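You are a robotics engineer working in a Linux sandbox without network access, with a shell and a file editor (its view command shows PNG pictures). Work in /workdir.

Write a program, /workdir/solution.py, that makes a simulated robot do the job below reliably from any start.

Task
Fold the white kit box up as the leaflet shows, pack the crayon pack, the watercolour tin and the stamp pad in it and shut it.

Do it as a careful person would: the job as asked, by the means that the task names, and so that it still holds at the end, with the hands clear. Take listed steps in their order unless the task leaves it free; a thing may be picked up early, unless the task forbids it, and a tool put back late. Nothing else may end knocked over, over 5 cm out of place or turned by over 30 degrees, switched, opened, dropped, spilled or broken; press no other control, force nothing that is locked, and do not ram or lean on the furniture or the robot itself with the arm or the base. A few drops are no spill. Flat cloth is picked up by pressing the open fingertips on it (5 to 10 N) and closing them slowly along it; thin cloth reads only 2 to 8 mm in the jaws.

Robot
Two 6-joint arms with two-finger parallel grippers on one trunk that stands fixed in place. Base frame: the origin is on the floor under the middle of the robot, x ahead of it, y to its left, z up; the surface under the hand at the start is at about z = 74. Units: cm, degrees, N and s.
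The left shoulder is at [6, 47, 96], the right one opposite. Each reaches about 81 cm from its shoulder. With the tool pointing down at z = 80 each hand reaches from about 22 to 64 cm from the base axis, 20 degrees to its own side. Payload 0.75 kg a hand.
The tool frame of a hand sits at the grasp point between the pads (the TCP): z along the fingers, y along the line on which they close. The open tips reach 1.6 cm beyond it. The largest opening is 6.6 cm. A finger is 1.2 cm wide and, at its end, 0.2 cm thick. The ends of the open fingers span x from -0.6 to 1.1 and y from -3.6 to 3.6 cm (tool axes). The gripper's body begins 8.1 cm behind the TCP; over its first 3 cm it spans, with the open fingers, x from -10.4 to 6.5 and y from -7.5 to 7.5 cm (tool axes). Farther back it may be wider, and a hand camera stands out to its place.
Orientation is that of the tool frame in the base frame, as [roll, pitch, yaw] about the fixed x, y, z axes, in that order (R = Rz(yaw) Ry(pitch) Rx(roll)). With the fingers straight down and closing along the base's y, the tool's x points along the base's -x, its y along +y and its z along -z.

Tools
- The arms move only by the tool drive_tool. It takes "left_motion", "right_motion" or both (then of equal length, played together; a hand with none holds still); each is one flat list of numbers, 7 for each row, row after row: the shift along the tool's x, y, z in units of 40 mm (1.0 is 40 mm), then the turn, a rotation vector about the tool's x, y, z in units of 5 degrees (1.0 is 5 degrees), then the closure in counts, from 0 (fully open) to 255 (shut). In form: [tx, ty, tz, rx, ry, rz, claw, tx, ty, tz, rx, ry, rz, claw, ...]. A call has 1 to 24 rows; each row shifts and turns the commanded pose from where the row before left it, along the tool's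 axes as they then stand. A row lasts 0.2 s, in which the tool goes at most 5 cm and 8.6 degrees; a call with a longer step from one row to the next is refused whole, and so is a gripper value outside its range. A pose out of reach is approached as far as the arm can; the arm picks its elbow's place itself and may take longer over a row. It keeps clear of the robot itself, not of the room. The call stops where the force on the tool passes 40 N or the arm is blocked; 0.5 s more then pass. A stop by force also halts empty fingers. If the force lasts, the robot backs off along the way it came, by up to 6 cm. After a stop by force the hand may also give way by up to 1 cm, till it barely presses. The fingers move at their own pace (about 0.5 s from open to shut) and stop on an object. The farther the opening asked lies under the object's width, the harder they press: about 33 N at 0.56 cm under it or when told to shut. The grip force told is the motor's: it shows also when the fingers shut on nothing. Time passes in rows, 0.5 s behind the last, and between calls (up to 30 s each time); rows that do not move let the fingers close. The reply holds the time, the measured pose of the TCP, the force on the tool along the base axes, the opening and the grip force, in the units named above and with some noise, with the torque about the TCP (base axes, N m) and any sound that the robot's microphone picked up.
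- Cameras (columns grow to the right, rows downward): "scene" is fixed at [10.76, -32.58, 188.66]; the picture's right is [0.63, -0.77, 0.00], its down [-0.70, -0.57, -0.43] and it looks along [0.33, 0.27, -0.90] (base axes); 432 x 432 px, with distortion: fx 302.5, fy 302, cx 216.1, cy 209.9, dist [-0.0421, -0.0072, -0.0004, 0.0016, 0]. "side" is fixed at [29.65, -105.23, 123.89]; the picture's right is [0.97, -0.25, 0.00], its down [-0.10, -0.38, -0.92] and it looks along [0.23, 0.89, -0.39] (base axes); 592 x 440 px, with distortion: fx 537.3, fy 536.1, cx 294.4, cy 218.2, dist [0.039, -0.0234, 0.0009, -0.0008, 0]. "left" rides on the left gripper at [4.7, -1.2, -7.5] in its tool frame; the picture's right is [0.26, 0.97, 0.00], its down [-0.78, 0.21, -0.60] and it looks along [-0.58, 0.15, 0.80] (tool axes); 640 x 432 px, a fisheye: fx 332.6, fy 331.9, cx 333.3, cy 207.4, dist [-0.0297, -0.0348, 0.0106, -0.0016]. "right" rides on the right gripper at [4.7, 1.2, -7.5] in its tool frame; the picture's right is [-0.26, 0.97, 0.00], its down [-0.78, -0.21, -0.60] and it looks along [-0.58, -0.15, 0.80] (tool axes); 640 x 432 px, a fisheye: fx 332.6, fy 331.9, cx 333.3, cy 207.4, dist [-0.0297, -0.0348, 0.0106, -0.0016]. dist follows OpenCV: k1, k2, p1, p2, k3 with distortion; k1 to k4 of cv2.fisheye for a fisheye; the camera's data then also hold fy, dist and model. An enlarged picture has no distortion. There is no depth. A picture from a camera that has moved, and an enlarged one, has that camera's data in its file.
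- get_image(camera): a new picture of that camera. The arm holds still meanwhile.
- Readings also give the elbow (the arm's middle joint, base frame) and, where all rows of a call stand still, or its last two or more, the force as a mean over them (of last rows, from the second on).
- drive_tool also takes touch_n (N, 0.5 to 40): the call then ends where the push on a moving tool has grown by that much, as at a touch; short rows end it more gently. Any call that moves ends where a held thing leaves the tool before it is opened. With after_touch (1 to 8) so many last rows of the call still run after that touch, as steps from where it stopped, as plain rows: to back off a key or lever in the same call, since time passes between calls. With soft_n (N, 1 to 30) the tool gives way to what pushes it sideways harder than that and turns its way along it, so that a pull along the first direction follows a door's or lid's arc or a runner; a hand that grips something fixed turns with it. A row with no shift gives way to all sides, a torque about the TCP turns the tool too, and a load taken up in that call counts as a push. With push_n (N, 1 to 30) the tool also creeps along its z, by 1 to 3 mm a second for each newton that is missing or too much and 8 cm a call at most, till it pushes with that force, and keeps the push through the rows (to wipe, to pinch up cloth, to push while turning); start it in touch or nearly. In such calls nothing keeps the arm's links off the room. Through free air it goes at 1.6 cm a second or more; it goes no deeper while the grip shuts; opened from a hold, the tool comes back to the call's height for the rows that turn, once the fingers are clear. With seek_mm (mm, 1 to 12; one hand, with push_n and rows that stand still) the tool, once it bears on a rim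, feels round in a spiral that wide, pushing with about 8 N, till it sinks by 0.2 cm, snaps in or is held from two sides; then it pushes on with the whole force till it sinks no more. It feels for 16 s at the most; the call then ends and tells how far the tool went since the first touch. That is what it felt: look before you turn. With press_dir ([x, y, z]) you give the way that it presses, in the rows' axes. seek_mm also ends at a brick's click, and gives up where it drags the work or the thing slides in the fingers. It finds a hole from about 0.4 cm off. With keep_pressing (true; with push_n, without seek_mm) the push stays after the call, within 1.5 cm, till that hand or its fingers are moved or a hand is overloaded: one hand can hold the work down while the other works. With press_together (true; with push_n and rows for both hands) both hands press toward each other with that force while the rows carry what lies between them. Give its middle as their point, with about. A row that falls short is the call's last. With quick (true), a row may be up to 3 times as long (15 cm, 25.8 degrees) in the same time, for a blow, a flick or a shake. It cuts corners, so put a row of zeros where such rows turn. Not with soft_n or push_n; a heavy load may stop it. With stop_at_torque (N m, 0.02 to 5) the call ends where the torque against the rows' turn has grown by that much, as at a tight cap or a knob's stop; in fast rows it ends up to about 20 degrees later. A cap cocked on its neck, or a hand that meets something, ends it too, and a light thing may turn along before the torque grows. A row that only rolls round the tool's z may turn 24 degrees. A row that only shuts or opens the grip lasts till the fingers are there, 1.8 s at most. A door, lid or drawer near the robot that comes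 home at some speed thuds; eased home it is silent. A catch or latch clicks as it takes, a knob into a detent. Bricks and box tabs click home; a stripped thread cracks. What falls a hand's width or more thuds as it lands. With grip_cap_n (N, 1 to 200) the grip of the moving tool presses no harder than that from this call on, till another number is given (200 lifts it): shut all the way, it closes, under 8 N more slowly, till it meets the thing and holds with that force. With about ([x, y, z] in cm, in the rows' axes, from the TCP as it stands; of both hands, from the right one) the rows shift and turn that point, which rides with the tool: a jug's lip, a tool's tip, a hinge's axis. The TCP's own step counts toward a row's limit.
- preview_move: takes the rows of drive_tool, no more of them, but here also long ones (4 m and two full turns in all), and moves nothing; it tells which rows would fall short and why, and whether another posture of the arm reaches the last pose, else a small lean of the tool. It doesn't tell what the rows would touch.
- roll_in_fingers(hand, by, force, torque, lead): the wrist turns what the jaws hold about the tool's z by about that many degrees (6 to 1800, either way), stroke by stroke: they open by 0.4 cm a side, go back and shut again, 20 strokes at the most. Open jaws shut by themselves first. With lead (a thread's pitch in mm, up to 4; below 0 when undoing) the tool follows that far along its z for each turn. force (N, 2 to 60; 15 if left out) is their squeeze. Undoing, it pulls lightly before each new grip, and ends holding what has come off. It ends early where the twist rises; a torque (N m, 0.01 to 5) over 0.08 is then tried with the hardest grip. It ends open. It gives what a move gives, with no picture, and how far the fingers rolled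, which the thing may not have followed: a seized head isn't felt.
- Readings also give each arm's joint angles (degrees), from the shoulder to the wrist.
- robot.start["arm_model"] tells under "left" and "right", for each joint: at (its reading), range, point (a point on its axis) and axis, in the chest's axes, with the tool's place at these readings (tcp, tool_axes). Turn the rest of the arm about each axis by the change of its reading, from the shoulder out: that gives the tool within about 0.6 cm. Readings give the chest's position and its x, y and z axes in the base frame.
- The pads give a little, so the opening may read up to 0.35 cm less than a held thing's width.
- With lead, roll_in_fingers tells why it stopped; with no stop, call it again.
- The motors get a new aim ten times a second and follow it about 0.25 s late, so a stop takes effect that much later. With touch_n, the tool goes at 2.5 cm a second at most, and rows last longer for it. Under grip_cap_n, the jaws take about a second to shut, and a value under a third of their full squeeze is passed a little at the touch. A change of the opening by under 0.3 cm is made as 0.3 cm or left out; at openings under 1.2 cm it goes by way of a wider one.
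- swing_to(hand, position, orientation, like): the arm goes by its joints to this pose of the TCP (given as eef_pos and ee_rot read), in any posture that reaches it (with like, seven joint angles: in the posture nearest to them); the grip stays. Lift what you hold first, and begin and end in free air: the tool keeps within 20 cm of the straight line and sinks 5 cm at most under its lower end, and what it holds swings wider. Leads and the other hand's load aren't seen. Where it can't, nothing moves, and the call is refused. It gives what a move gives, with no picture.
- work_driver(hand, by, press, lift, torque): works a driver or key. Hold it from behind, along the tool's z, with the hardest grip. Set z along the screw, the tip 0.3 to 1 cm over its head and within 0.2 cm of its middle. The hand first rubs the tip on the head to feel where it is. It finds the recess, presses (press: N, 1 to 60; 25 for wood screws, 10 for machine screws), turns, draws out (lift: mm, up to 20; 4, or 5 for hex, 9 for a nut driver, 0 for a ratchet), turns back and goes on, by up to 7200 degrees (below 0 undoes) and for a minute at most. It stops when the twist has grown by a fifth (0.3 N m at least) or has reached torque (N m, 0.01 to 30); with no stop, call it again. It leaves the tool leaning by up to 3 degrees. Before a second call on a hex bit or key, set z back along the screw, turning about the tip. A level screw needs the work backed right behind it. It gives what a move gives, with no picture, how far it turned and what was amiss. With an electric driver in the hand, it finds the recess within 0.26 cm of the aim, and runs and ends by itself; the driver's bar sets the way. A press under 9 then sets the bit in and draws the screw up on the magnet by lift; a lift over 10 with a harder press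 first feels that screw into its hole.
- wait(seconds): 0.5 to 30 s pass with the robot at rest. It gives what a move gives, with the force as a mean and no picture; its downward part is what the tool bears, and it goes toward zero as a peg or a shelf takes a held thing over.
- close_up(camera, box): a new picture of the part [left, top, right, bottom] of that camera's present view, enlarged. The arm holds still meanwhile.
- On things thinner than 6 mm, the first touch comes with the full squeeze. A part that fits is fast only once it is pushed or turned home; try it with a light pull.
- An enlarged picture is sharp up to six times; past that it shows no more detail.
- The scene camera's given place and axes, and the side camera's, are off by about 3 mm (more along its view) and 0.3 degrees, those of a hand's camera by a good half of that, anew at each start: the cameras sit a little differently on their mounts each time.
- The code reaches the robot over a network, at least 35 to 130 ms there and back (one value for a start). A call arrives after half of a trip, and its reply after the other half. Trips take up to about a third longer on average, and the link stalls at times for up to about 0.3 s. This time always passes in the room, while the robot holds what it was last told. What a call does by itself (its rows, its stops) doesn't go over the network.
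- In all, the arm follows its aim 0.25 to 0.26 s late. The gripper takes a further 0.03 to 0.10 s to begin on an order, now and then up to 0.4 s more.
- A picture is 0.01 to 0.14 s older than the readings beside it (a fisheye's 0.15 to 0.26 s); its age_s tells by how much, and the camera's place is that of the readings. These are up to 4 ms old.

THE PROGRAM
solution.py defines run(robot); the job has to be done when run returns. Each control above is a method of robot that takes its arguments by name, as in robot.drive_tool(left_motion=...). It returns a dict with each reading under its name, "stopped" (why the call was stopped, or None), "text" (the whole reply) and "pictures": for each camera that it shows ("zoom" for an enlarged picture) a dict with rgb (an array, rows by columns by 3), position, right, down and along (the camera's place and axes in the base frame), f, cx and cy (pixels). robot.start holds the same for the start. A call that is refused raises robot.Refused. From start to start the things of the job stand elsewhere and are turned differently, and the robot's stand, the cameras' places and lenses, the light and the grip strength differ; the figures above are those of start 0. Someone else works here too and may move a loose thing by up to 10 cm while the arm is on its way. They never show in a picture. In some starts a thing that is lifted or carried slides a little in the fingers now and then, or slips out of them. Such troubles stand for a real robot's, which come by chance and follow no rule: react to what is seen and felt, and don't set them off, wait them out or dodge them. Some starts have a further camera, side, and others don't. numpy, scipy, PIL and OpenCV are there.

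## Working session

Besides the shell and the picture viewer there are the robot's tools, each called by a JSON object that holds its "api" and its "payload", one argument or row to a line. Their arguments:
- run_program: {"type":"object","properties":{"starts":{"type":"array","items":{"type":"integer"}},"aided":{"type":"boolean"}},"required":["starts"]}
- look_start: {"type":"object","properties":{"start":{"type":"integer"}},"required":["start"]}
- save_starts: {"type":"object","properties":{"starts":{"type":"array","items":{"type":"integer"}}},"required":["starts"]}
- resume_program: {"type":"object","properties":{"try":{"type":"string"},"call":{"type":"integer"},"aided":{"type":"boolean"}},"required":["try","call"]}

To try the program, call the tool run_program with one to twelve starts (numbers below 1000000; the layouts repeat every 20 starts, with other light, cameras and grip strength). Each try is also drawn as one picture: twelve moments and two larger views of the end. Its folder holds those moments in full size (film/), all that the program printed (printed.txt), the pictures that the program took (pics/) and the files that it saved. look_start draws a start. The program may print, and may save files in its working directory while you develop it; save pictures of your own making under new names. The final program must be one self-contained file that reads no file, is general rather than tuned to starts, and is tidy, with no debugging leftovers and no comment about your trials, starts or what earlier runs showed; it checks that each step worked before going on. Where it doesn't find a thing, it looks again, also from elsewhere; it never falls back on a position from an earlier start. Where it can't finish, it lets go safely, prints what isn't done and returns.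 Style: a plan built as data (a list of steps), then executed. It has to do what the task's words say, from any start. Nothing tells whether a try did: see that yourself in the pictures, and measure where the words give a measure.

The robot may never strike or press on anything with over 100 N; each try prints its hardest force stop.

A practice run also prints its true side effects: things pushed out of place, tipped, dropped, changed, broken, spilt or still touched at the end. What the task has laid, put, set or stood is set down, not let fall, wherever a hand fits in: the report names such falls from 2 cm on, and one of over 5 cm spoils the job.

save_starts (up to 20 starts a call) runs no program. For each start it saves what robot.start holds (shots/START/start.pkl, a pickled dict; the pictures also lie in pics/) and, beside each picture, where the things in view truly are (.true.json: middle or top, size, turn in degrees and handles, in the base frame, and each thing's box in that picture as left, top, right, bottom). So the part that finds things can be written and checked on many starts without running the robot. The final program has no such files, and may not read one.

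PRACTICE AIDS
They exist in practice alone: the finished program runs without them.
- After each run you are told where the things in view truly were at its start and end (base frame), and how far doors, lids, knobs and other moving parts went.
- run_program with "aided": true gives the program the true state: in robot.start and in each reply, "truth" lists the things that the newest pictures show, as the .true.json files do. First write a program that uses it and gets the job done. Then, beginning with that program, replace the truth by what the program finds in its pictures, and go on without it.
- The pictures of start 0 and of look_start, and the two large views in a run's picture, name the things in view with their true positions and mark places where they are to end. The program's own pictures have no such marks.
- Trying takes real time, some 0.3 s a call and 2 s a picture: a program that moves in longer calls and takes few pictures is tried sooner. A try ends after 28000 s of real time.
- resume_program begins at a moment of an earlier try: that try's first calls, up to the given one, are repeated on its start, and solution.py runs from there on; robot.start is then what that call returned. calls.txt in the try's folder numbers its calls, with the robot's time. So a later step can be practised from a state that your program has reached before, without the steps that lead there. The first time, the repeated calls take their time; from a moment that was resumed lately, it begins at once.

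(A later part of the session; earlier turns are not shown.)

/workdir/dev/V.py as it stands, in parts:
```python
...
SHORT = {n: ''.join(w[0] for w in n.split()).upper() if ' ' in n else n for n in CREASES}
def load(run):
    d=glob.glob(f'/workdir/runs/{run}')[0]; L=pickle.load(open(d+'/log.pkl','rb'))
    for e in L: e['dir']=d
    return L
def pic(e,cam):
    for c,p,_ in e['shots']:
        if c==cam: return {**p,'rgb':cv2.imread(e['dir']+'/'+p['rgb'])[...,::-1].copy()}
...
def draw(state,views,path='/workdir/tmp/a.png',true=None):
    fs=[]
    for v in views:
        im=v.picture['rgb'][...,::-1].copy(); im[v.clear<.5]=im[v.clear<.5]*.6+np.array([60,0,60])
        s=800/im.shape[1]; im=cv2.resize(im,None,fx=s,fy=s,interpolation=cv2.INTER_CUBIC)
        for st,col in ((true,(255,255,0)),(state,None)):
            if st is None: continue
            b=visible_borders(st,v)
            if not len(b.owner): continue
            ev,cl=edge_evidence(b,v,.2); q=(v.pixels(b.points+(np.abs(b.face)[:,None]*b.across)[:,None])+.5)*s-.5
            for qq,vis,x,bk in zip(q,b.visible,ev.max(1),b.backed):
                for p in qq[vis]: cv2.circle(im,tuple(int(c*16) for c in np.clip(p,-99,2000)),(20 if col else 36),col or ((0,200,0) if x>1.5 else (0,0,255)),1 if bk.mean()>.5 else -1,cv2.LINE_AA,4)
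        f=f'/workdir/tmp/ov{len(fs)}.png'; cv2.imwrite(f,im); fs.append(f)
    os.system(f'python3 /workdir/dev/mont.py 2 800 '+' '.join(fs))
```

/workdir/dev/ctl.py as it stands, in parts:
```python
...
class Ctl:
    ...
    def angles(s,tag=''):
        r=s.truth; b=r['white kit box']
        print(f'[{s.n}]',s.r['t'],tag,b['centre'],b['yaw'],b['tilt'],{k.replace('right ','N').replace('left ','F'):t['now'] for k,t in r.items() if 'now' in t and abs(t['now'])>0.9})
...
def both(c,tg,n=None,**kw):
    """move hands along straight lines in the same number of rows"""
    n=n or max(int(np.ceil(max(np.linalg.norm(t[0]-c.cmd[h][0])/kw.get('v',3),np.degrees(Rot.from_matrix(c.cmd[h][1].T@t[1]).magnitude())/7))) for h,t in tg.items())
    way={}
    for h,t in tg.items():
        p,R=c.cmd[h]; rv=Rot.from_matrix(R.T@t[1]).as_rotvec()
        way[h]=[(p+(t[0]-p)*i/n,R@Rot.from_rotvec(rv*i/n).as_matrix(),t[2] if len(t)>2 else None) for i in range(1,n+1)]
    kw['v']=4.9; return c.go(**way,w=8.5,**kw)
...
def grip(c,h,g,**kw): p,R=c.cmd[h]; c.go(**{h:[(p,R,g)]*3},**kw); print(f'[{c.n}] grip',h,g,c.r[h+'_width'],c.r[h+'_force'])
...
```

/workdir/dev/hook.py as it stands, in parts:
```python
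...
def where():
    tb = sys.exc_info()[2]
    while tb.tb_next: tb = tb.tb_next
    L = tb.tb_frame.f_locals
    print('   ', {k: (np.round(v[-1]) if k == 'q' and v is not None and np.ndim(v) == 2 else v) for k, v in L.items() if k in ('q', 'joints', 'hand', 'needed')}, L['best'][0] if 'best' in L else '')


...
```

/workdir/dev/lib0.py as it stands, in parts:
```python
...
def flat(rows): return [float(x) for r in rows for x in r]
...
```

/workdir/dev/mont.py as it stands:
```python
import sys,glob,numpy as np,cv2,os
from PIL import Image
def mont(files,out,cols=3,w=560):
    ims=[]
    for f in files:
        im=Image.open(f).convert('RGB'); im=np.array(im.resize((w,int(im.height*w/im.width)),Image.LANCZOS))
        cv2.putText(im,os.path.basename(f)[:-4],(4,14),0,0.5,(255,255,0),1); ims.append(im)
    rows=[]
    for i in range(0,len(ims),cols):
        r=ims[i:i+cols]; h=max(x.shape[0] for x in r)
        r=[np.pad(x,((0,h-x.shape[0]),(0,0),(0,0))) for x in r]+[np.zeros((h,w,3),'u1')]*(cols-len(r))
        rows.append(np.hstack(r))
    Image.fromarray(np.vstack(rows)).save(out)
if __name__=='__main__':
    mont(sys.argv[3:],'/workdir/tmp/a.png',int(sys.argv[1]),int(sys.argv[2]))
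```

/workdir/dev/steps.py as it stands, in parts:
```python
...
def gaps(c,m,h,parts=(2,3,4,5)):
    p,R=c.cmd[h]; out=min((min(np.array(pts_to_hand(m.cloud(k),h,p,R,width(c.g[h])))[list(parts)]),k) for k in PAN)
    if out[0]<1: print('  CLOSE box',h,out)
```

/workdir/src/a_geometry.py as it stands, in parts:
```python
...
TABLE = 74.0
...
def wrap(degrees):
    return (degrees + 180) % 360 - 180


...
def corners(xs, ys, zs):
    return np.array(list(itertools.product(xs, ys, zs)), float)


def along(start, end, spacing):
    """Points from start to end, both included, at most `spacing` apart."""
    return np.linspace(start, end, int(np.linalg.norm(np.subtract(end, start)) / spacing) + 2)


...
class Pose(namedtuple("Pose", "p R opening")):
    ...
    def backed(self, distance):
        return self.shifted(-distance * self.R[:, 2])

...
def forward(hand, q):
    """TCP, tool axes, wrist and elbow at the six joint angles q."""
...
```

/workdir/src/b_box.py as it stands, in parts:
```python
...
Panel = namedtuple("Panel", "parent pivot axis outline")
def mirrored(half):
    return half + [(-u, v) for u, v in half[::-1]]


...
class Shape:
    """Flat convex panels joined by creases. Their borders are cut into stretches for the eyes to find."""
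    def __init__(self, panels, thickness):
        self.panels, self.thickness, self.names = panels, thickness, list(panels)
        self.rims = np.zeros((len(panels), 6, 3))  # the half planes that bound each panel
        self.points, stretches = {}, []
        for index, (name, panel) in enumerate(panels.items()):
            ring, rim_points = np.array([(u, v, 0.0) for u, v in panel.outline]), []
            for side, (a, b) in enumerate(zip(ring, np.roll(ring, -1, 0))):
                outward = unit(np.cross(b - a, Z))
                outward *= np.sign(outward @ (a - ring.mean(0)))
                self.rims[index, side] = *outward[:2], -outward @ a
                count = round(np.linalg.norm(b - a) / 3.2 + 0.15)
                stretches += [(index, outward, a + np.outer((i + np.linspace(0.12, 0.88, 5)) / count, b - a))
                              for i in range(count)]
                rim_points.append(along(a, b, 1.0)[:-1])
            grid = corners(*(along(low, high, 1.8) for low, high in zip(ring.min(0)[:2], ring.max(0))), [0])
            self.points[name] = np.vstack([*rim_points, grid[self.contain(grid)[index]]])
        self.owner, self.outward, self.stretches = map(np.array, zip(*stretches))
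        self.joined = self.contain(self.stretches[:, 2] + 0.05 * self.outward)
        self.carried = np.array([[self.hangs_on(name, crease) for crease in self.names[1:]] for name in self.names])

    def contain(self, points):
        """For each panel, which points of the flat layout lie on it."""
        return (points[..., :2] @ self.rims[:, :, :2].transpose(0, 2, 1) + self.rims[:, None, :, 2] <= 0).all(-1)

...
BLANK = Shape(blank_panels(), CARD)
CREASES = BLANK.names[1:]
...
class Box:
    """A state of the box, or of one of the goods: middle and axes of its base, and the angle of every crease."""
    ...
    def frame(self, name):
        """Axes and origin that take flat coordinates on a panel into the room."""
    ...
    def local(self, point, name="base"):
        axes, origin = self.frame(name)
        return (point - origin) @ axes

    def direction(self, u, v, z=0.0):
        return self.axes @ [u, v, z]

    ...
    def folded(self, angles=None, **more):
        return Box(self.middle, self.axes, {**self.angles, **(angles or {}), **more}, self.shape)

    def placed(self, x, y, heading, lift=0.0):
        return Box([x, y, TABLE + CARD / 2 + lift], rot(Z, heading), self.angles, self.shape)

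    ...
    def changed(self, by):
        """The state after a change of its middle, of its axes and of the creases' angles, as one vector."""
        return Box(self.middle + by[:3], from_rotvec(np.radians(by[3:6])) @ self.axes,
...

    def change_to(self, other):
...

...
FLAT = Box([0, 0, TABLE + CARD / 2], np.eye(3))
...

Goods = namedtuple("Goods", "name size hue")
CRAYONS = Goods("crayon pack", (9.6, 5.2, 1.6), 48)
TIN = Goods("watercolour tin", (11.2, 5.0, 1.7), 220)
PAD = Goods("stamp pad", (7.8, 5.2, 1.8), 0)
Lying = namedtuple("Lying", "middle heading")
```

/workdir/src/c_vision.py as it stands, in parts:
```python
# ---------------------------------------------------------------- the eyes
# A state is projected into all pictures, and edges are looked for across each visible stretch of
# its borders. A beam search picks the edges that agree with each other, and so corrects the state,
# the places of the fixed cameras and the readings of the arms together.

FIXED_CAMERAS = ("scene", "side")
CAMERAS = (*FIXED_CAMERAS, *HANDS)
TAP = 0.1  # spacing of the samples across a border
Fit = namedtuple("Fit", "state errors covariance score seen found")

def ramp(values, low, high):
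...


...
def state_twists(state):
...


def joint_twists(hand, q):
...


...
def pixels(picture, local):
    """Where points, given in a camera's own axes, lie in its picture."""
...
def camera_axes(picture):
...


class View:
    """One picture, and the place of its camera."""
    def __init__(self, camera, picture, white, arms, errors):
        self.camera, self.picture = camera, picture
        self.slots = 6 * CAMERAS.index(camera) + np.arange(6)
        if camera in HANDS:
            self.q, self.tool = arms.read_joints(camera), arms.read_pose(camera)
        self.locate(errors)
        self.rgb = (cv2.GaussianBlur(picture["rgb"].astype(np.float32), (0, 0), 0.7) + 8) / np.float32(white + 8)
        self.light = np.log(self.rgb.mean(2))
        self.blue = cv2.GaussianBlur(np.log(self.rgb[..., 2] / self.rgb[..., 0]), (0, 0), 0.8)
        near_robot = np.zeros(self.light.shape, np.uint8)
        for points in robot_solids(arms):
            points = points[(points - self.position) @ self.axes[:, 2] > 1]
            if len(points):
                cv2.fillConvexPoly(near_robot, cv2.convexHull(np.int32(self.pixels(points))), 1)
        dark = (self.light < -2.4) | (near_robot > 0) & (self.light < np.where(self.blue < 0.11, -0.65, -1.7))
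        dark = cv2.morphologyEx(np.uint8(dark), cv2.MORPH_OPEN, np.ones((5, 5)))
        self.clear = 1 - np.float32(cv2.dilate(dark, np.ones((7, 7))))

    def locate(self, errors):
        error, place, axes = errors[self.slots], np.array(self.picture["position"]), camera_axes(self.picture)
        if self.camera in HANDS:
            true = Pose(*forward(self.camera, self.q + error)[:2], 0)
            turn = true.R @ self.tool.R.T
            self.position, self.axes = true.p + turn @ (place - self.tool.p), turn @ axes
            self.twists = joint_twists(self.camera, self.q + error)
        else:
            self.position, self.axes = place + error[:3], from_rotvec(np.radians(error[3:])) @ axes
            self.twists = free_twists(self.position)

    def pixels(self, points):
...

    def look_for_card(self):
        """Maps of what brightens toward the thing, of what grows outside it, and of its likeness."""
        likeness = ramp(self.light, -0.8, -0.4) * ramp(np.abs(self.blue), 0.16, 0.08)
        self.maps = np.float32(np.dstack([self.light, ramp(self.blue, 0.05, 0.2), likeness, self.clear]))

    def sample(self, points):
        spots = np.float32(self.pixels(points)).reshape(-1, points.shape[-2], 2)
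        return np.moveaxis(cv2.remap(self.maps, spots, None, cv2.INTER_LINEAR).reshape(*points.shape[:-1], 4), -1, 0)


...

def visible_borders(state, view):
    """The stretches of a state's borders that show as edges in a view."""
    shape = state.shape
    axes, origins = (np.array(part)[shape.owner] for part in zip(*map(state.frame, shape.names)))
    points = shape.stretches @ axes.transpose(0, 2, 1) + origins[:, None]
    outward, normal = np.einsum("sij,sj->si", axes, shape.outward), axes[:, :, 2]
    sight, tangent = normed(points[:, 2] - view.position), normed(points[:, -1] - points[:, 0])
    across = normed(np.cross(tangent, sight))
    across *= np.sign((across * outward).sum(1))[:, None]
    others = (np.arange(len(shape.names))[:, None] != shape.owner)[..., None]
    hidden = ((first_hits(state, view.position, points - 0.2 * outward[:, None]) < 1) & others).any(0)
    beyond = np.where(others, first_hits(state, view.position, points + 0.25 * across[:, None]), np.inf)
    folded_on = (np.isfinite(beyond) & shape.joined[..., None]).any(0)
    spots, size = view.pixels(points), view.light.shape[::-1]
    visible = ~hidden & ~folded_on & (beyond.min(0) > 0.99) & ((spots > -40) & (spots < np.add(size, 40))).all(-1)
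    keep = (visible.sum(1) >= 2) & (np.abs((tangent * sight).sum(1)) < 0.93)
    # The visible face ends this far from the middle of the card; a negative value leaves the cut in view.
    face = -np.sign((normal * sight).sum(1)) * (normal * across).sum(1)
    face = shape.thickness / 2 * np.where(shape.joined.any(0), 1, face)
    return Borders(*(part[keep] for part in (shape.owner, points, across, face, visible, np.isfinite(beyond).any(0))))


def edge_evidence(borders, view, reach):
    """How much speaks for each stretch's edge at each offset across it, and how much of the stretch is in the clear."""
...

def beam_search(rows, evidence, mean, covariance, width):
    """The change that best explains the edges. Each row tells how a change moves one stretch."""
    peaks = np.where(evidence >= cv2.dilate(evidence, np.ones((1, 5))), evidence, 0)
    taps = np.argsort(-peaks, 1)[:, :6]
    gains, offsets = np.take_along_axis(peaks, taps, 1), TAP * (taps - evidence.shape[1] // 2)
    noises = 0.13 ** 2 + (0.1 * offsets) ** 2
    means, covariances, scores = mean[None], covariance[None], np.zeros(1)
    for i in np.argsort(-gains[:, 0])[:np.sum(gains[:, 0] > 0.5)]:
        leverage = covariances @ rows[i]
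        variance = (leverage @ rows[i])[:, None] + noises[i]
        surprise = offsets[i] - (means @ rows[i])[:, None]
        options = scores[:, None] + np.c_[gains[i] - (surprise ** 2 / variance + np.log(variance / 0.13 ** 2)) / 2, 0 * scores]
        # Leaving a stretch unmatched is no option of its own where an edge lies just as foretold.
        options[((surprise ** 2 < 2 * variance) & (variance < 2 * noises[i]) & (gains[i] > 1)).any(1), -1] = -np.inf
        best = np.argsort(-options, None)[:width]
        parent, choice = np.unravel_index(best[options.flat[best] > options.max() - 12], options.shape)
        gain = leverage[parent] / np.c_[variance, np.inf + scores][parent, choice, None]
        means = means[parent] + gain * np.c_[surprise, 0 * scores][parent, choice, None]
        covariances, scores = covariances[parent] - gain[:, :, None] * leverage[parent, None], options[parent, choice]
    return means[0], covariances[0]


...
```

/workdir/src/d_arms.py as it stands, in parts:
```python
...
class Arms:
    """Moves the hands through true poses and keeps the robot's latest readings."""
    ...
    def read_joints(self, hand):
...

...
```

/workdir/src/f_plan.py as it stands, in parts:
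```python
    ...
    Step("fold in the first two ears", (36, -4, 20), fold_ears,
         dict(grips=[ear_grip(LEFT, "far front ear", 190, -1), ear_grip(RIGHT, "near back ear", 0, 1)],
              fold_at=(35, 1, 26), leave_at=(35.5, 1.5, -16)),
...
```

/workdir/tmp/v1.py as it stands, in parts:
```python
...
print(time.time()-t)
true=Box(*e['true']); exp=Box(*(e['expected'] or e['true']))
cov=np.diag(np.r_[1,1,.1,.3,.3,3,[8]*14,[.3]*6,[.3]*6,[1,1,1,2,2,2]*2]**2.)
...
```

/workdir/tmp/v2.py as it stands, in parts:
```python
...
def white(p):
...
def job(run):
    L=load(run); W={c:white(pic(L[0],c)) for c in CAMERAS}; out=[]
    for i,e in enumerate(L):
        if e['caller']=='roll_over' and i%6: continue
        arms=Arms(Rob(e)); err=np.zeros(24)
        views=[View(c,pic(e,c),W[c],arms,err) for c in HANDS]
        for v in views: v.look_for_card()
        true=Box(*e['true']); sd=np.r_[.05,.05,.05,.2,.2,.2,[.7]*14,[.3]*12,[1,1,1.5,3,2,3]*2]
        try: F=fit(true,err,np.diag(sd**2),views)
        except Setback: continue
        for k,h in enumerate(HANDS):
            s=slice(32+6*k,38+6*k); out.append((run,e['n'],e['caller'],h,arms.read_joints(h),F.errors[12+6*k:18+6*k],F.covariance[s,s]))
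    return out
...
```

```bash
cd /workdir
python3 - <<'E'
s=open('/workdir/src/b_box.py').read()
s=s.replace('''        self.joined = self.contain(self.stretches[:, 2] + 0.05 * self.outward)
''','''        self.joined = self.contain(self.stretches[:, 2] + 0.05 * self.outward) | (thickness == 0)
''')
a=s.index('Goods = namedtuple')
s=s[:a]+'''Goods = namedtuple("Goods", "name size hue")
CRAYONS = Goods("crayon pack", (9.6, 5.2, 1.6), 50)
TIN = Goods("watercolour tin", (11.2, 5.0, 1.7), 220)
PAD = Goods("stamp pad", (7.8, 5.2, 1.8), 356)


@lru_cache(maxsize=None)
def block(goods):
    """One of the goods as a shut box at the origin, with its length along u."""
    u, v, height = goods.size[0] / 2, goods.size[1] / 2, goods.size[2]
    panels = {"base": Panel(None, (0, 0), (1, 0), mirrored([(u, -v), (u, v)]))}
    for s in (-1, 1):
        panels[f"side {s}"] = Panel("base", (0, s * v), (s, 0), mirrored([(u, s * v), (u, s * (v + height))]))
        panels[f"end {s}"] = Panel("base", (s * u, 0), (0, -s), [(s * a, b) for b, a in mirrored([(v, u), (v, u + height)])])
    panels["top"] = Panel("side 1", (0, v + height), (1, 0), mirrored([(u, v + height), (u, 3 * v + height)]))
    return Box([0, 0, 0], np.eye(3), dict.fromkeys(list(panels)[1:], 90.0), Shape(panels, 0))
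'''
open('/workdir/src/b_box.py','w').write(s)
s=open('/workdir/src/c_vision.py').read()
a=s.index('    def look_for_card'); b=s.index('    def sample(')
s=s[:a]+'''    def look_for(self, hue):
        """Map what darkens at the thing's edge, what lies around it and what looks like it; card has no hue."""
        if hue is None:
            likeness = ramp(self.light, -0.9, -0.5) * ramp(np.abs(self.blue), 0.16, 0.08)
            maps = self.light, ramp(self.blue, 0.05, 0.2), likeness, self.clear
        else:
            hsv = cv2.cvtColor(self.rgb, cv2.COLOR_RGB2HSV)
            likeness = ramp(hsv[..., 1], 0.42, 0.6) * ramp(np.abs(wrap(hsv[..., 0] - hue)), 20, 10)
            maps = likeness / 2, 1 - likeness, likeness, np.maximum(self.clear, cv2.dilate(likeness, np.ones((5, 5))))
        self.maps = np.float32(np.dstack(maps))

'''+s[b:]
s=s.replace('''        spots = np.float32(self.pixels(points)).reshape(-1, points.shape[-2], 2)
''','''        spots = np.float32(self.pixels(points)).reshape(-1, points.shape[-2], 2)
''')
s=s.replace("dark = (self.light < -2.4) | (near_robot > 0) & (self.light < np.where(self.blue < 0.11, -0.65, -1.7))","dark = (self.light < -2.4) | (near_robot > 0) & (self.light < np.where(np.abs(self.blue) < 0.13, -0.65, -1.7))")
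a=s.index('def beam_search')
s=s[:a]+'''def beam_search(rows, offsets, gains, mean, covariance):
    """The change that best explains the clues. Each has a row that tells how a change moves it, and
    some offsets at which it may lie, with what speaks for each."""
    noises = EDGE_NOISE ** 2 + (0.1 * offsets) ** 2
    means, covariances, scores = mean[None], covariance[None], np.zeros(1)
    for i in np.argsort(-gains[:, 0])[:np.sum(gains[:, 0] > 0.5)]:
        leverage = covariances @ rows[i]
        variance = (leverage @ rows[i])[:, None] + noises[i]
        surprise = offsets[i] - (means @ rows[i])[:, None]
        matched = gains[i] - (surprise ** 2 / variance + np.log(variance / EDGE_NOISE ** 2)) / 2
        foretold = ((matched > 0) & (variance < 2 * noises[i])).any(1)
        options = scores[:, None] + np.c_[matched, np.where(foretold, -np.inf, 0)]
        best = np.argsort(-options, None)[:BEAM]
        parent, choice = np.unravel_index(best[options.flat[best] > options.max() - 12], options.shape)
        gain = leverage[parent] * np.c_[1 / variance, 0 * scores][parent, choice, None]
        means = means[parent] + gain * np.c_[surprise, 0 * scores][parent, choice, None]
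        covariances, scores = covariances[parent] - gain[:, :, None] * leverage[parent, None], options[parent, choice]
    return means[0], covariances[0]


def motion_rows(state, owners, points, directions, camera=None, camera_twists=None):
    """How the state's changes and a camera's errors move points on panels along directions."""
    lines = np.hstack([np.cross(points, directions), directions])
    moved = np.hstack([np.ones((len(owners), 6)), state.shape.carried[owners]])
    errors = np.zeros((len(owners), len(LASTING_ERRORS)))
    if camera:
        errors[:, SLOTS[camera]] = -lines @ camera_twists.T
    return np.hstack([lines @ state_twists(state).T * moved, errors])


def edge_clues(state, view, reach):
    borders = visible_borders(state, view)
    if len(borders.owner):
        evidence = edge_evidence(borders, view, reach)[0]
        peaks = np.where(evidence >= cv2.dilate(evidence, np.ones((1, 5))), evidence, 0)
        taps = np.argsort(-peaks, 1)[:, :CHOICES]
        yield (motion_rows(state, borders.owner, borders.points[:, 2], borders.across, view.camera, view.twists),
               TAP * (taps - evidence.shape[1] // 2), np.take_along_axis(peaks, taps, 1))


def contact_clues(rows, gaps, gain):
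    return rows, np.repeat(gaps[:, None], CHOICES, 1), np.outer(np.full(len(gaps), gain), np.eye(CHOICES)[0])


def table_clues(state):
    """The corners of the base may well lie on the table, where they are close to it."""
    points = np.array([state(*corner) for corner in state.shape.panels["base"].outline])
    return contact_clues(motion_rows(state, [0] * 4, points, np.tile(Z, (4, 1))), TABLE + state.shape.thickness / 2 - points[:, 2], 3.0)


def grip_clues(state, grip, q):
    """A pinched panel lies along the pads."""
    place, axes = forward(grip.hand, q)[:2]
    points, normal = place + np.array([[-2, 0, 1], [2, 0, 1], [0, 0, -1.5]]) @ axes.T, state.frame(grip.panel)[0][:, 2]
    rows = motion_rows(state, [state.shape.names.index(grip.panel)] * 3, points, np.tile(normal, (3, 1)),
                       grip.hand, joint_twists(grip.hand, q))
    return contact_clues(rows, state.local(points, grip.panel)[:, 2], 5.0)


def fit(start, errors, covariance, views, grips=(), reaches=(3.5, 1.0)):
    """Fit a state and the errors of cameras and arms to the views, given the covariance of both."""
    state, now, count = start, errors, len(covariance) - len(errors)
    for reach in reaches:
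        clues = [table_clues(state), *(grip_clues(state, grip, q + now[SLOTS[grip.hand]]) for grip, q in grips)]
        for view in views:
            view.locate(now)
            clues += edge_clues(state, view, reach)
        change, spread = beam_search(*map(np.concatenate, zip(*clues)), np.r_[state.change_to(start), errors - now], covariance)
        state, now = state.changed(change[:count]), now + change[count:]
    tallies = np.zeros((3, len(state.shape.names)))
    for view in views:
        view.locate(now)
        borders = visible_borders(state, view)
        if len(borders.owner):
            evidence, clear = edge_evidence(borders, view, 2 * TAP)
            support, weight = np.maximum(evidence.max(1), 0), clear * np.where(borders.backed.any(1), 0.4, 1)
            for tally, values in zip(tallies, (support - 2.0 * weight, weight, weight * (support > 1.2 * clear))):
                np.add.at(tally, borders.owner, values)
    return Fit(state, now, spread, tallies[0].sum(), *tallies[1:])


def likely_places(state, views, middles, headings, count=3):
    """The state moved to those of the given places and headings where it best covers what looks like it."""
    found = []
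    for heading in headings:
        turned, scores = state.turned(Z, heading - state.heading, state.middle), 0
        shifts = np.c_[middles - state.middle[:2], np.zeros(len(middles))][:, None]
        inside = turned.points()
        for view in views:
            borders = visible_borders(turned, view, whole=True)
            around = (borders.points[:, 2] + 1.3 * borders.across)[~borders.backed.any(1)]
            scores += view.sample(inside[::len(inside) // 60] + shifts)[2].mean(1) - view.sample(around + shifts)[2].mean(1)
        found.append((scores.max(), turned.changed(np.r_[shifts[scores.argmax(), 0], np.zeros(len(state.angles) + 3)])))
    return [place for _, place in sorted(found, key=lambda option: -option[0])[:count]]


def grid(low, high, spacing):
    return corners(*(along(a, b, spacing) for a, b in zip(low[:2], high)), [0])[:, :2]


class Eyes:
    """Takes the pictures, and keeps what they have told of the cameras and of the arms."""

    def __init__(self, arms):
        self.arms = arms
        self.fixed = {camera: picture for camera, picture in arms.robot.start["pictures"].items() if camera in FIXED_CAMERAS}
        self.white = {}
        self.errors, self.covariance = np.zeros(len(LASTING_ERRORS)), np.diag(LASTING_ERRORS ** 2)

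    def view(self, camera, points, hue):
        if camera in HANDS:
            reply = self.arms.robot.get_image(camera=camera)
        else:
            whole = self.fixed[camera]
            spots = pixels(whole, (points[:, None] + corners(*[[-4, 4]] * 3) - whole["position"]) @ camera_axes(whole))
            window = np.clip([spots.min((0, 1)), spots.max((0, 1))], 0, whole["rgb"].shape[1::-1])
            reply = self.arms.robot.close_up(camera=camera, box=np.int32(window).ravel().tolist())
        picture = next(iter(reply["pictures"].values()))
        if camera not in self.white:
            colours = picture["rgb"].reshape(-1, 3)
            self.white[camera] = np.median(colours[colours.sum(1) >= np.percentile(colours.sum(1), 80)], 0)
        view = View(camera, picture, self.white[camera], self.arms, self.errors)
        view.look_for(hue)
        return view

    def fit(self, start, spread, views, grips=(), **options):
        covariance = np.diag(np.r_[spread, PASSING_ERRORS] ** 2)
        covariance[len(spread):, len(spread):] += self.covariance
        return fit(start, self.errors, covariance, views, [(grip, self.arms.read_joints(grip.hand)) for grip in grips], **options)

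    def learn(self, result):
        """Keep the lasting part of the fitted errors, and tell the arms all of theirs."""
        count = len(self.errors)
        prior = self.covariance + np.diag(PASSING_ERRORS ** 2)
        gain = self.covariance @ np.linalg.inv(prior)
        self.errors = self.errors + gain @ (result.errors - self.errors)
        self.covariance = self.covariance - gain @ (prior - result.covariance[-count:, -count:]) @ gain.T
        self.covariance += 0.02 * (np.diag(LASTING_ERRORS ** 2) / 25 - self.covariance) * np.eye(count) * 0
        for hand in HANDS:
            self.arms.arm[hand].error = result.errors[SLOTS[hand]]

    def fit_box(self, expected, views, grips, lost):
        """The best fit; where parts of it find no edges, other places and angles are tried as well."""
        def attempt(start):
            return self.fit(start, BOX_SPREAD, views, grips)

        def merit(result):
            change = np.abs(expected.change_to(result.state)) / BOX_SPREAD
            return result.score - 2.5 * np.log1p(change ** 2).sum()

        def wanting(panels, share):
            return best.found[panels].sum() < share * best.seen[panels].sum() - 0.5

        best = attempt(expected)
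        if lost or wanting(slice(None), 0.6):
            turns = np.arange(-180, 180, 6) if lost else np.arange(-42, 43, 6)
            middles = grid(expected.middle - 13.5, expected.middle + 13.5, 1.5)
            for start in {expected, expected if grips else expected.placed(*expected.place)}:
                places = likely_places(start, [view for view in views if view.camera in FIXED_CAMERAS], middles, expected.heading + turns)
                best = max(best, *map(attempt, places), key=merit)
        if wanting(slice(None), 0.7):
            state = best.state
            tips = [state.turned(state.direction(1, 0), by, state(0, -8.15)).folded(back=state.angles["back"] + by) for by in (-15, 15, 30)]
            best = max(best, *map(attempt, tips), key=merit)
        for index, crease in enumerate(CREASES):
            if crease != "top" and wanting(BLANK.carried[:, index], 0.6):
                starts = [best.state.folded({crease: angle}) for angle in range(0, 125, 20) if abs(angle - best.state.angles[crease]) > 8]
                best = max(best, *map(attempt, starts), key=merit)
        return best

    def find_box(self, expected, hands=(), grips=()):
        lost = expected is None
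        expected = expected or FLAT.placed(*np.mean(WORK_AREA, 0)[:2], 0)
        points = corners(*zip(*WORK_AREA)) if lost else expected.points()
        views = [self.view(camera, points, None) for camera in (*self.fixed, *hands)]
        best = self.fit_box(expected, views, grips, lost)
        self.last = best, views
        if best.found.sum() < max(8, 0.5 * best.seen.sum()):
            return None
        self.learn(best)
        return best.state
'''
s=s.replace('''TAP = 0.1  # spacing of the samples across a border
''','''SLOTS = {camera: slice(6 * index, 6 * index + 6) for index, camera in enumerate(CAMERAS)}
# Standard deviations. A fixed camera is off by a shift and a turn, an arm by its six joint angles.
LASTING_ERRORS = np.array([0.3, 0.3, 0.45, 0.3, 0.3, 0.3] * 2 + [0.9, 0.6, 0.6, 2.5, 1.2, 2.5] * 2)
PASSING_ERRORS = np.array([0.02, 0.02, 0.02, 0.02, 0.02, 0.02] * 2 + [0.35, 0.4, 0.35, 0.4, 0.5, 0.5] * 2)
BOX_SPREAD = np.array([1.2, 1.2, 0.5, 2.5, 2.5, 3.5] + [3.0 if crease == "top" else 7.0 for crease in CREASES])
EDGE_NOISE = 0.13
TAP, CHOICES, BEAM = 0.1, 6, 40  # spacing of the samples across a border; edges and hypotheses kept
WORK_AREA = ([25, -42, TABLE], [65, 42, TABLE])
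''')
s=s.replace('''        self.slots = 6 * CAMERAS.index(camera) + np.arange(6)
''','').replace('errors[self.slots]','errors[SLOTS[self.camera]]')
s=s.replace("def visible_borders(state, view):","def visible_borders(state, view, whole=False):")
s=s.replace("((spots > -40) & (spots < np.add(size, 40))).all(-1)","(whole | ((spots > -40) & (spots < np.add(size, 40))).all(-1))")
open('/workdir/src/c_vision.py','w').write(s)
E
cat > dev/ev.py <<'E'
"""replay logged looks through Eyes: python3 dev/ev.py 'GLOB' [N to draw]; env CAMS=all|asked|noside, V=1 verbose"""
import sys; sys.path.insert(0,'/workdir/dev')
from V import *
from multiprocessing import Pool
MODE=os.environ.get('CAMS','asked')
class Rob2(Rob):
    def close_up(s,camera,box): return {'pictures':{'zoom':pic(s.e,camera)}}
    def get_image(s,camera): return {'pictures':{camera:pic(s.e,camera)}}
def replay(run,stop=None):
    L=[e for e in load(run) if e['caller']!='find' and 'readings' in e and e['true']]; rob=Rob2(L[0]); rob.start['pictures']={c:pic(L[0],c) for c in FIXED_CAMERAS if not(MODE=='noside' and c=='side')}
    arms=Arms(rob); eyes=Eyes(arms); out=[]; last=None; lasttrue=None
    for i,e in enumerate(L):
        if e['caller']=='roll_over' and e['n']>[x['n'] for x in L if x['caller']=='roll_over'][0]+130 and not os.environ.get('ALL'): continue
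        rob.e=e; arms.readings=e['readings']; true=Box(*e['true']); exp=Box(*e['expected']) if e['expected'] else None
        if exp and e['n']>L[i-1]['n'] and out and out[-1]['n']!=L[i-1]['n']: exp=true
        if exp and last and lasttrue:  # carry the errors of the last estimate over where nothing moved
            same=np.abs(lasttrue.change_to(exp))<.5; exp=exp.changed(np.clip(lasttrue.change_to(last),-15,15)*same*(np.arange(20)>=6))
        have=[c for c,_,_ in e['shots'] if c in HANDS]
        hands=have if MODE!='asked' or i==0 else [h for h in e['hands'] if h in have]
        t=time.time(); got=eyes.find_box(exp,hands); t=time.time()-t; F,views=eyes.last
        d=true.change_to(F.state); d[8]+=d[7]; d[7]=0
        if d[6]>-99 and true.angles['front']>60: d[[10+3,10+6]]=0 if 0 else d[[13,16]]
        out.append(dict(run=run,n=e['n'],caller=e['caller'],step=e['step'],d=d,t=t,ok=got is not None,ratio=F.found.sum()/max(F.seen.sum(),1),found=F.found.sum(),sd=np.sqrt(np.diag(F.covariance))[:20],e=true.change_to(exp) if exp else d*0,front=true.angles['front']))
        last,lasttrue=F.state,true
        if stop==e['n']:
            draw(F.state,views,true=true if os.environ.get('TRUE') else None); print('true',np.round(list(true.angles.values()))); print('exp ',out[-1]['e'].round(1)); print('fit ',d.round(1)); print('sd  ',out[-1]['sd'].round(1)); print(F.seen.round(),F.found.round(),F.errors.reshape(4,6)); break
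    return out
if __name__=='__main__':
    runs=[os.path.basename(d) for g in sys.argv[1].split() for d in sorted(glob.glob('/workdir/runs/'+g))]
    if len(sys.argv)>2: replay(runs[0],int(sys.argv[2])); sys.exit()
    with Pool(2) as p: R=p.map(replay,runs,1)
    for r in R:
        D=np.array([x['d'] for x in r]); g=np.median(D[:,:6],0); bad=0
        print(r[0]['run'],len(r),'gauge',g.round(2),'t mean/max',np.mean([x['t'] for x in r]).round(1),max(x['t'] for x in r).__round__(1))
        for x in r:
            d=x['d'].copy(); d[:6]-=g; w={SHORT[k]:f"{round(v)}({round(e)})" for k,v,e in zip(CREASES,d[6:],x['e'][6:]) if abs(v)>float(os.environ.get('TOL',9)) and not('front ear' in k and x['front']>60)}
            if w or not x['ok'] or np.linalg.norm(d[:3])>.6 or np.linalg.norm(d[3:6])>3:
                bad+=1
                if os.environ.get('V'): print(f"   {x['n']} s{x['step']} {x['caller'][:7]} {'' if x['ok'] else 'LOST'} r{x['ratio']:.2f} f{x['found']:.0f} p{np.linalg.norm(d[:3]):.1f} a{np.linalg.norm(d[3:6]):.0f}",' '.join(f'{k}={v}' for k,v in w.items()))
        print('  bad',bad)
    D=np.abs(np.array([x['d']-np.r_[np.median([y['d'][:6] for y in r],0),np.zeros(14)] for r in R for x in r]))
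    print(list(SHORT.values())); print('p50',np.percentile(D,50,0).round(1)); print('p90',np.percentile(D,90,0).round(1)); print('p99',np.percentile(D,99,0).round(1))
E
time V=1 python3 dev/ev.py '084*'
```

```text
084_start0 103 gauge [-0.25  0.06 -0.03  0.11 -0.01  0.01] t mean/max 0.3 2.5
   418 s7 roll_ov  r0.94 f82 p0.0 a0 near=-11(-11)
   444 s7 roll_ov  r0.99 f85 p0.1 a0 inner=-12(14)
   457 s7 roll_ov  r0.99 f85 p0.1 a1 inner=-9(16)
   523 s8 raise_l  r0.98 f74 p0.0 a0 FBE=-9(-1)
   529 s8 raise_l  r0.96 f57 p1.1 a8 back=-9(-13) FBE=-9(-9)
   591 s10 fold_li  r0.87 f77 p2.5 a14 front=17(0) inner=-12(4) NBE=9(0) far=-10(-1) FBE=-11(0)
   598 s10 carry_o  r0.90 f80 p0.4 a0 inner=-12(-2) lid=-13(-9)
   607 s11 carry_o  r0.97 f91 p0.2 a0 inner=-10(-2)
   628 s11 fold_li  r0.94 f76 p0.3 a2 back=9(-14)
   635 s11 carry_o  r0.85 f63 p0.8 a4 
   704 s12 approac  r0.98 f81 p0.1 a1 inner=-20(6)
   716 s12 flatten  r0.95 f71 p0.1 a1 inner=-11(-4)
   722 s12 approac  r0.92 f95 p0.1 a0 inner=-15(5)
   734 s12 flatten  r0.92 f86 p0.1 a1 inner=-19(1)
   743 s12 carry_o  r0.95 f95 p0.1 a1 inner=-23(-1)
   748 s12 approac  r0.99 f97 p0.1 a0 inner=-23(-6)
   757 s12 approac  r0.97 f80 p0.1 a1 inner=-21(-8)
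   769 s12 flatten  r0.96 f73 p0.1 a1 inner=-26(-5)
   775 s12 approac  r0.93 f97 p0.1 a1 inner=-27(-9)
   787 s12 flatten  r0.95 f89 p0.1 a0 inner=-26(-10)
   796 s12 carry_o  r0.96 f98 p0.1 a0 inner=-27(-9)
  bad 21
084_start1 35 gauge [ 0.19 -0.08 -0.03 -0.07 -0.21 -0.28] t mean/max 0.2 2.3
  bad 0
084_start12 73 gauge [-0.29 -0.04 -0.05  0.09  0.06  0.09] t mean/max 0.3 2.5
   457 s7 roll_ov  r0.93 f81 p0.1 a0 inner=-13(20)
   471 s7 carry_o  r0.95 f96 p0.1 a0 inner=66(60) NFE=32(23)
   477 s7 approac  r0.94 f117 p0.0 a0 NFE=16(15)
   486 s7 take  r0.95 f84 p0.1 a0 NFE=18(16)
   496 s7 bring  r0.95 f98 p0.1 a0 NFE=14(16)
   642 s7 carry_o  r0.91 f95 p0.1 a0 far=-12(0)
   793 s7 carry_o  r0.88 f100 p0.2 a0 NW=-9(-2) far=-9(0) FW=-10(-1)
  bad 7
084_start14 88 gauge [-0.12  0.33 -0.02 -0.03  0.05  0.1 ] t mean/max 0.3 2.3
   448 s7 roll_ov  r0.91 f75 p0.0 a0 inner=-10(-5)
   453 s7 roll_ov  r0.91 f75 p0.0 a0 inner=-47(-10)
   590 s7 carry_o  r0.91 f91 p0.3 a2 inner=62(27) NFE=25(25) far=-10(-1) FFE=14(26)
   596 s7 approac  r0.94 f96 p0.3 a2 NFE=24(15) FFE=12(14)
   806 s7 carry_o  r0.96 f96 p0.1 a0 far=-14(0)
   996 s7 carry_o  r0.95 f92 p0.1 a0 far=-14(0)
  bad 6
084_start3 73 gauge [-0.4  -0.25 -0.02  0.05 -0.    0.07] t mean/max 0.2 2.5
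   290 s5 carry_o  r0.89 f91 p0.0 a0 back=16(0)
   295 s6 approac  r0.87 f108 p0.0 a0 back=14(15)
   304 s6 take  r0.89 f89 p0.1 a0 back=15(14)
  bad 3
084_start7 81 gauge [-0.27 -0.14 -0.04  0.16  0.07 -0.02] t mean/max 0.3 3.2
   166 s2 approac  r0.69 f93 p0.4 a2 far=9(1) FW=10(-1)
   300 s5 crease_  r0.75 f51 p0.1 a0 inner=14(-7)
   386 s7 roll_ov  r0.95 f81 p0.1 a0 inner=-11(-4)
   392 s7 roll_ov  r0.93 f78 p0.0 a0 inner=-15(-6)
   397 s7 roll_ov  r0.90 f83 p0.1 a0 inner=-18(-8)
   404 s7 roll_ov  r0.94 f94 p0.0 a0 inner=-23(-14)
   412 s7 roll_ov  r0.92 f84 p0.1 a0 inner=-25(-16)
   419 s7 roll_ov  r0.93 f80 p0.0 a0 inner=-31(-18)
   426 s7 roll_ov  r0.92 f76 p0.1 a0 inner=-33(-19)
   433 s7 roll_ov  r0.92 f77 p0.1 a0 inner=-36(-20)
   440 s7 roll_ov  r0.90 f73 p0.1 a0 inner=-75(-56)
   544 s7 carry_o  r0.93 f109 p0.1 a1 inner=16(0)
   573 s8 raise_l  r0.95 f80 p0.3 a1 lid=-11(-27) flap=14(7) NBE=-10(-3) NW=13(2)
   579 s8 raise_l  r0.79 f52 p0.1 a1 NBE=-10(-10)
   587 s8 raise_l  r0.86 f82 p0.1 a1 inner=-16(10)
   601 s9 approac  r0.87 f105 p0.1 a1 inner=11(6)
   610 s9 carry_o  r0.91 f92 p0.1 a0 inner=11(15)
   621 s9 approac  r0.87 f106 p0.1 a0 inner=12(15)
   641 s9 approac  r0.88 f107 p0.1 a0 inner=13(15)
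  bad 19
084_start8 74 gauge [-0.26  0.08 -0.04  0.11  0.02 -0.02] t mean/max 0.5 2.6
   29 s0 drag  r0.94 f94 p0.2 a0 inner=-12(-4)
   34 s0 drag  r0.94 f91 p0.1 a0 inner=-15(-9) near=10(8)
   39 s0 drag  r0.95 f92 p0.1 a0 inner=-21(-12) near=11(10)
   44 s0 make_ha  r0.94 f92 p0.1 a0 inner=-23(-15)
   303 s6 take  r0.88 f70 p0.2 a1 inner=-10(3)
   341 s7 roll_ov  r0.79 f65 p0.1 a0 inner=-36(-10) NFE=15(-4) FFE=14(-7)
   346 s7 roll_ov  r0.80 f63 p0.1 a0 inner=-63(-26)
   362 s7 roll_ov  r0.82 f66 p0.1 a0 front=-10(-9)
   368 s7 roll_ov  r0.82 f66 p0.1 a0 front=-9(-10)
   373 s7 roll_ov  r0.83 f64 p0.1 a0 front=-10(-9)
   417 s7 roll_ov  r0.84 f40 p0.1 a0 near=11(-8)
   430 s7 roll_ov  r0.96 f42 p0.1 a1 inner=-46(17)
   477 s7 carry_o  r0.96 f93 p0.0 a0 NFE=30(25) far=-10(1) FFE=27(24)
   483 s7 approac  r0.94 f83 p0.0 a0 NFE=19(15) FFE=12(15)
   492 s7 take  r0.98 f68 p0.0 a0 NFE=20(16) FFE=13(13)
   502 s7 bring  r0.96 f85 p0.1 a0 NFE=13(15) FFE=13(13)
   507 s7 approac  r0.84 f74 p0.0 a0 FFE=13(13)
   699 s7 carry_o  r0.97 f87 p0.1 a0 far=-10(0) FFE=-11(0)
   705 s7 approac  r0.92 f84 p0.1 a0 FFE=-10(-11)
   723 s7 bring  r0.96 f89 p0.1 a0 FFE=-14(-8)
  bad 20
084_start9 80 gauge [-0.03  0.13 -0.03  0.09  0.12  0.16] t mean/max 0.2 2.4
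   193 s2 approac  r0.86 f114 p0.2 a1 FFE=17(1)
   391 s7 roll_ov  r0.91 f77 p0.1 a0 inner=-25(-6)
   505 s7 roll_ov  r0.95 f77 p0.1 a0 inner=-15(13)
   519 s7 carry_o  r0.91 f96 p0.1 a1 inner=55(53) NFE=17(22)
  bad 4
['front', 'top', 'inner', 'back', 'lid', 'flap', 'near', 'NFE', 'NBE', 'NW', 'far', 'FFE', 'FBE', 'FW']
p50 [0.  0.  0.  0.1 0.1 0.1 1.  0.  1.9 1.3 1.7 1.4 0.9 1.3 0.8 1.1 0.7 1.2 0.7 1. ]
p90 [ 0.1  0.1  0.1  0.3  0.4  0.2  2.3  0.   7.1  3.2  3.7  3.2  2.2 13.7  2.6  3.2  1.8 12.9  2.   2.4]
p99 [ 0.2  0.2  0.4  1.4  1.   0.4  8.   0.  45.   8.2  6.6  8.1  7.6 24.7  5.9  6.7  9.6 26.5  6.1  5.2]
real	1m31.885s
user	2m55.774s
sys	0m1.299s
```

```bash
cd /workdir; TRUE=1 python3 dev/ev.py 084_start7 404; cp tmp/ov0.png tmp/p0.png; cp tmp/ov1.png tmp/p1.png;  TRUE=1 python3 dev/ev.py 084_start8 34; cp tmp/ov0.png tmp/p2.png; cp tmp/ov1.png tmp/p3.png; TRUE=1 python3 dev/ev.py 084_start0 743; python3 dev/mont.py 3 660 tmp/p0.png tmp/p2.png tmp/ov0.png tmp/p1.png tmp/p3.png tmp/ov1.png
```

```text
true [ 94.   9.  81.  13.  -3.   0.  79. 115.  86.   1.  79. 116.  89.   0.]
exp  [ -0.   -0.   -0.    0.   -0.   -0.1   0.6 -10.5 -13.9   1.9  -1.9  -2.   -2.9 -15.1   1.8  -0.1  -3.1  -8.2  -0.2  -1.4]
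fit  [ -0.2  -0.1  -0.    0.1  -0.   -0.1   0.2   0.  -22.7   1.4  -1.5  -1.6  -0.4 -15.1  -0.6  -0.2  -0.7  -2.7  -0.6  -1.2]
sd   [0.1 0.1 0.  0.2 0.2 0.2 0.6 2.6 2.6 0.9 1.  1.4 0.7 7.  1.  1.5 0.7 1.5 1.  1.3]
[ 0.  3.  7. 18.  7.  1. 15.  5.  1.  4.  8. 10.  2.  6. 13.] [ 0.  3.  7. 13.  7.  1. 15.  5.  0.  4.  8. 10.  1.  6. 13.] [[-0.09  0.89 -0.6  -0.18  0.13 -0.06]
 [ 0.21 -0.2  -0.04 -0.01  0.19 -0.02]
 [ 0.43  0.4  -0.6  -0.21 -0.02 -4.07]
 [ 1.46  0.06  0.14 -3.75  0.21  2.8 ]]
true [-0. -0.  0.  0. -0.  0.  0.  0.  0.  0.  0.  0.  0.  0.]
exp  [-0.5 -0.3 -0.   0.1 -0.2  1.1  4.7 -2.3 -9.3 -1.   1.6 -2.4  7.6 -1.4 -2.2  1.1 -1.5 -0.5 -0.1 -1.4]
fit  [ -0.3   0.2   0.    0.2  -0.1  -0.1   5.7   0.  -15.3  -1.9   2.3  -2.2   9.6  -1.3  -4.2  -0.6  -1.5  -0.6  -0.5  -1.3]
sd   [0.2 0.2 0.1 0.4 0.3 0.2 2.4 2.9 5.1 1.8 1.8 2.1 4.1 5.1 2.1 2.7 1.6 1.9 1.7 2.3]
[ 0.  4.  0. 13.  7.  0.  8.  5.  4.  7. 10. 10.  8.  9. 13.] [ 0.  4.  0. 11.  7.  0.  8.  1.  4.  7. 10. 10.  8.  9. 13.] [[-0.07  0.18  0.36  0.07  0.16 -0.18]
 [-0.02 -0.52 -0.57 -0.08 -0.    0.01]
 [-0.26 -0.08  0.14  0.46  0.59  0.16]
 [-0.48  0.22  0.08  2.97 -0.07  3.11]]
true [90. 83. 96. 15.  8. 63. 89. 90. 88. 73. 89. 90. 88. 62.]
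exp  [ -0.   -0.4   2.2  14.8  -0.9  -0.2   0.7 -15.   -1.3   1.1  -5.5   0.8   0.3   9.2  -3.8  -0.5  -1.   -5.9  -2.7  -0.5]
fit  [ -0.2  -0.    0.   -0.3  -0.2  -0.3   0.5   0.  -22.7   4.6  -4.9   1.8   0.2   9.2   0.2   0.2  -1.2  -6.2   0.   -1.2]
sd   [0.1 0.1 0.1 0.3 0.2 0.1 0.8 2.6 4.1 1.5 1.9 1.  0.6 7.  1.3 1.  0.6 1.7 1.5 1.2]
[ 0.  0.  6. 13.  4.  6. 15. 14.  1.  4.  9. 10.  0.  5. 10.] [ 0.  0.  6. 11.  4.  6. 15. 14.  1.  3.  9. 10.  0.  4. 10.] [[ 0.67  0.07  0.32  0.16  0.58 -0.08]
 [ 0.13  0.42  0.29 -0.25  0.31  0.12]
 [ 1.35  0.41 -0.45 -2.72 -0.22  0.01]
 [ 0.69  0.21  0.02 -1.23 -0.21 -2.32]]
```

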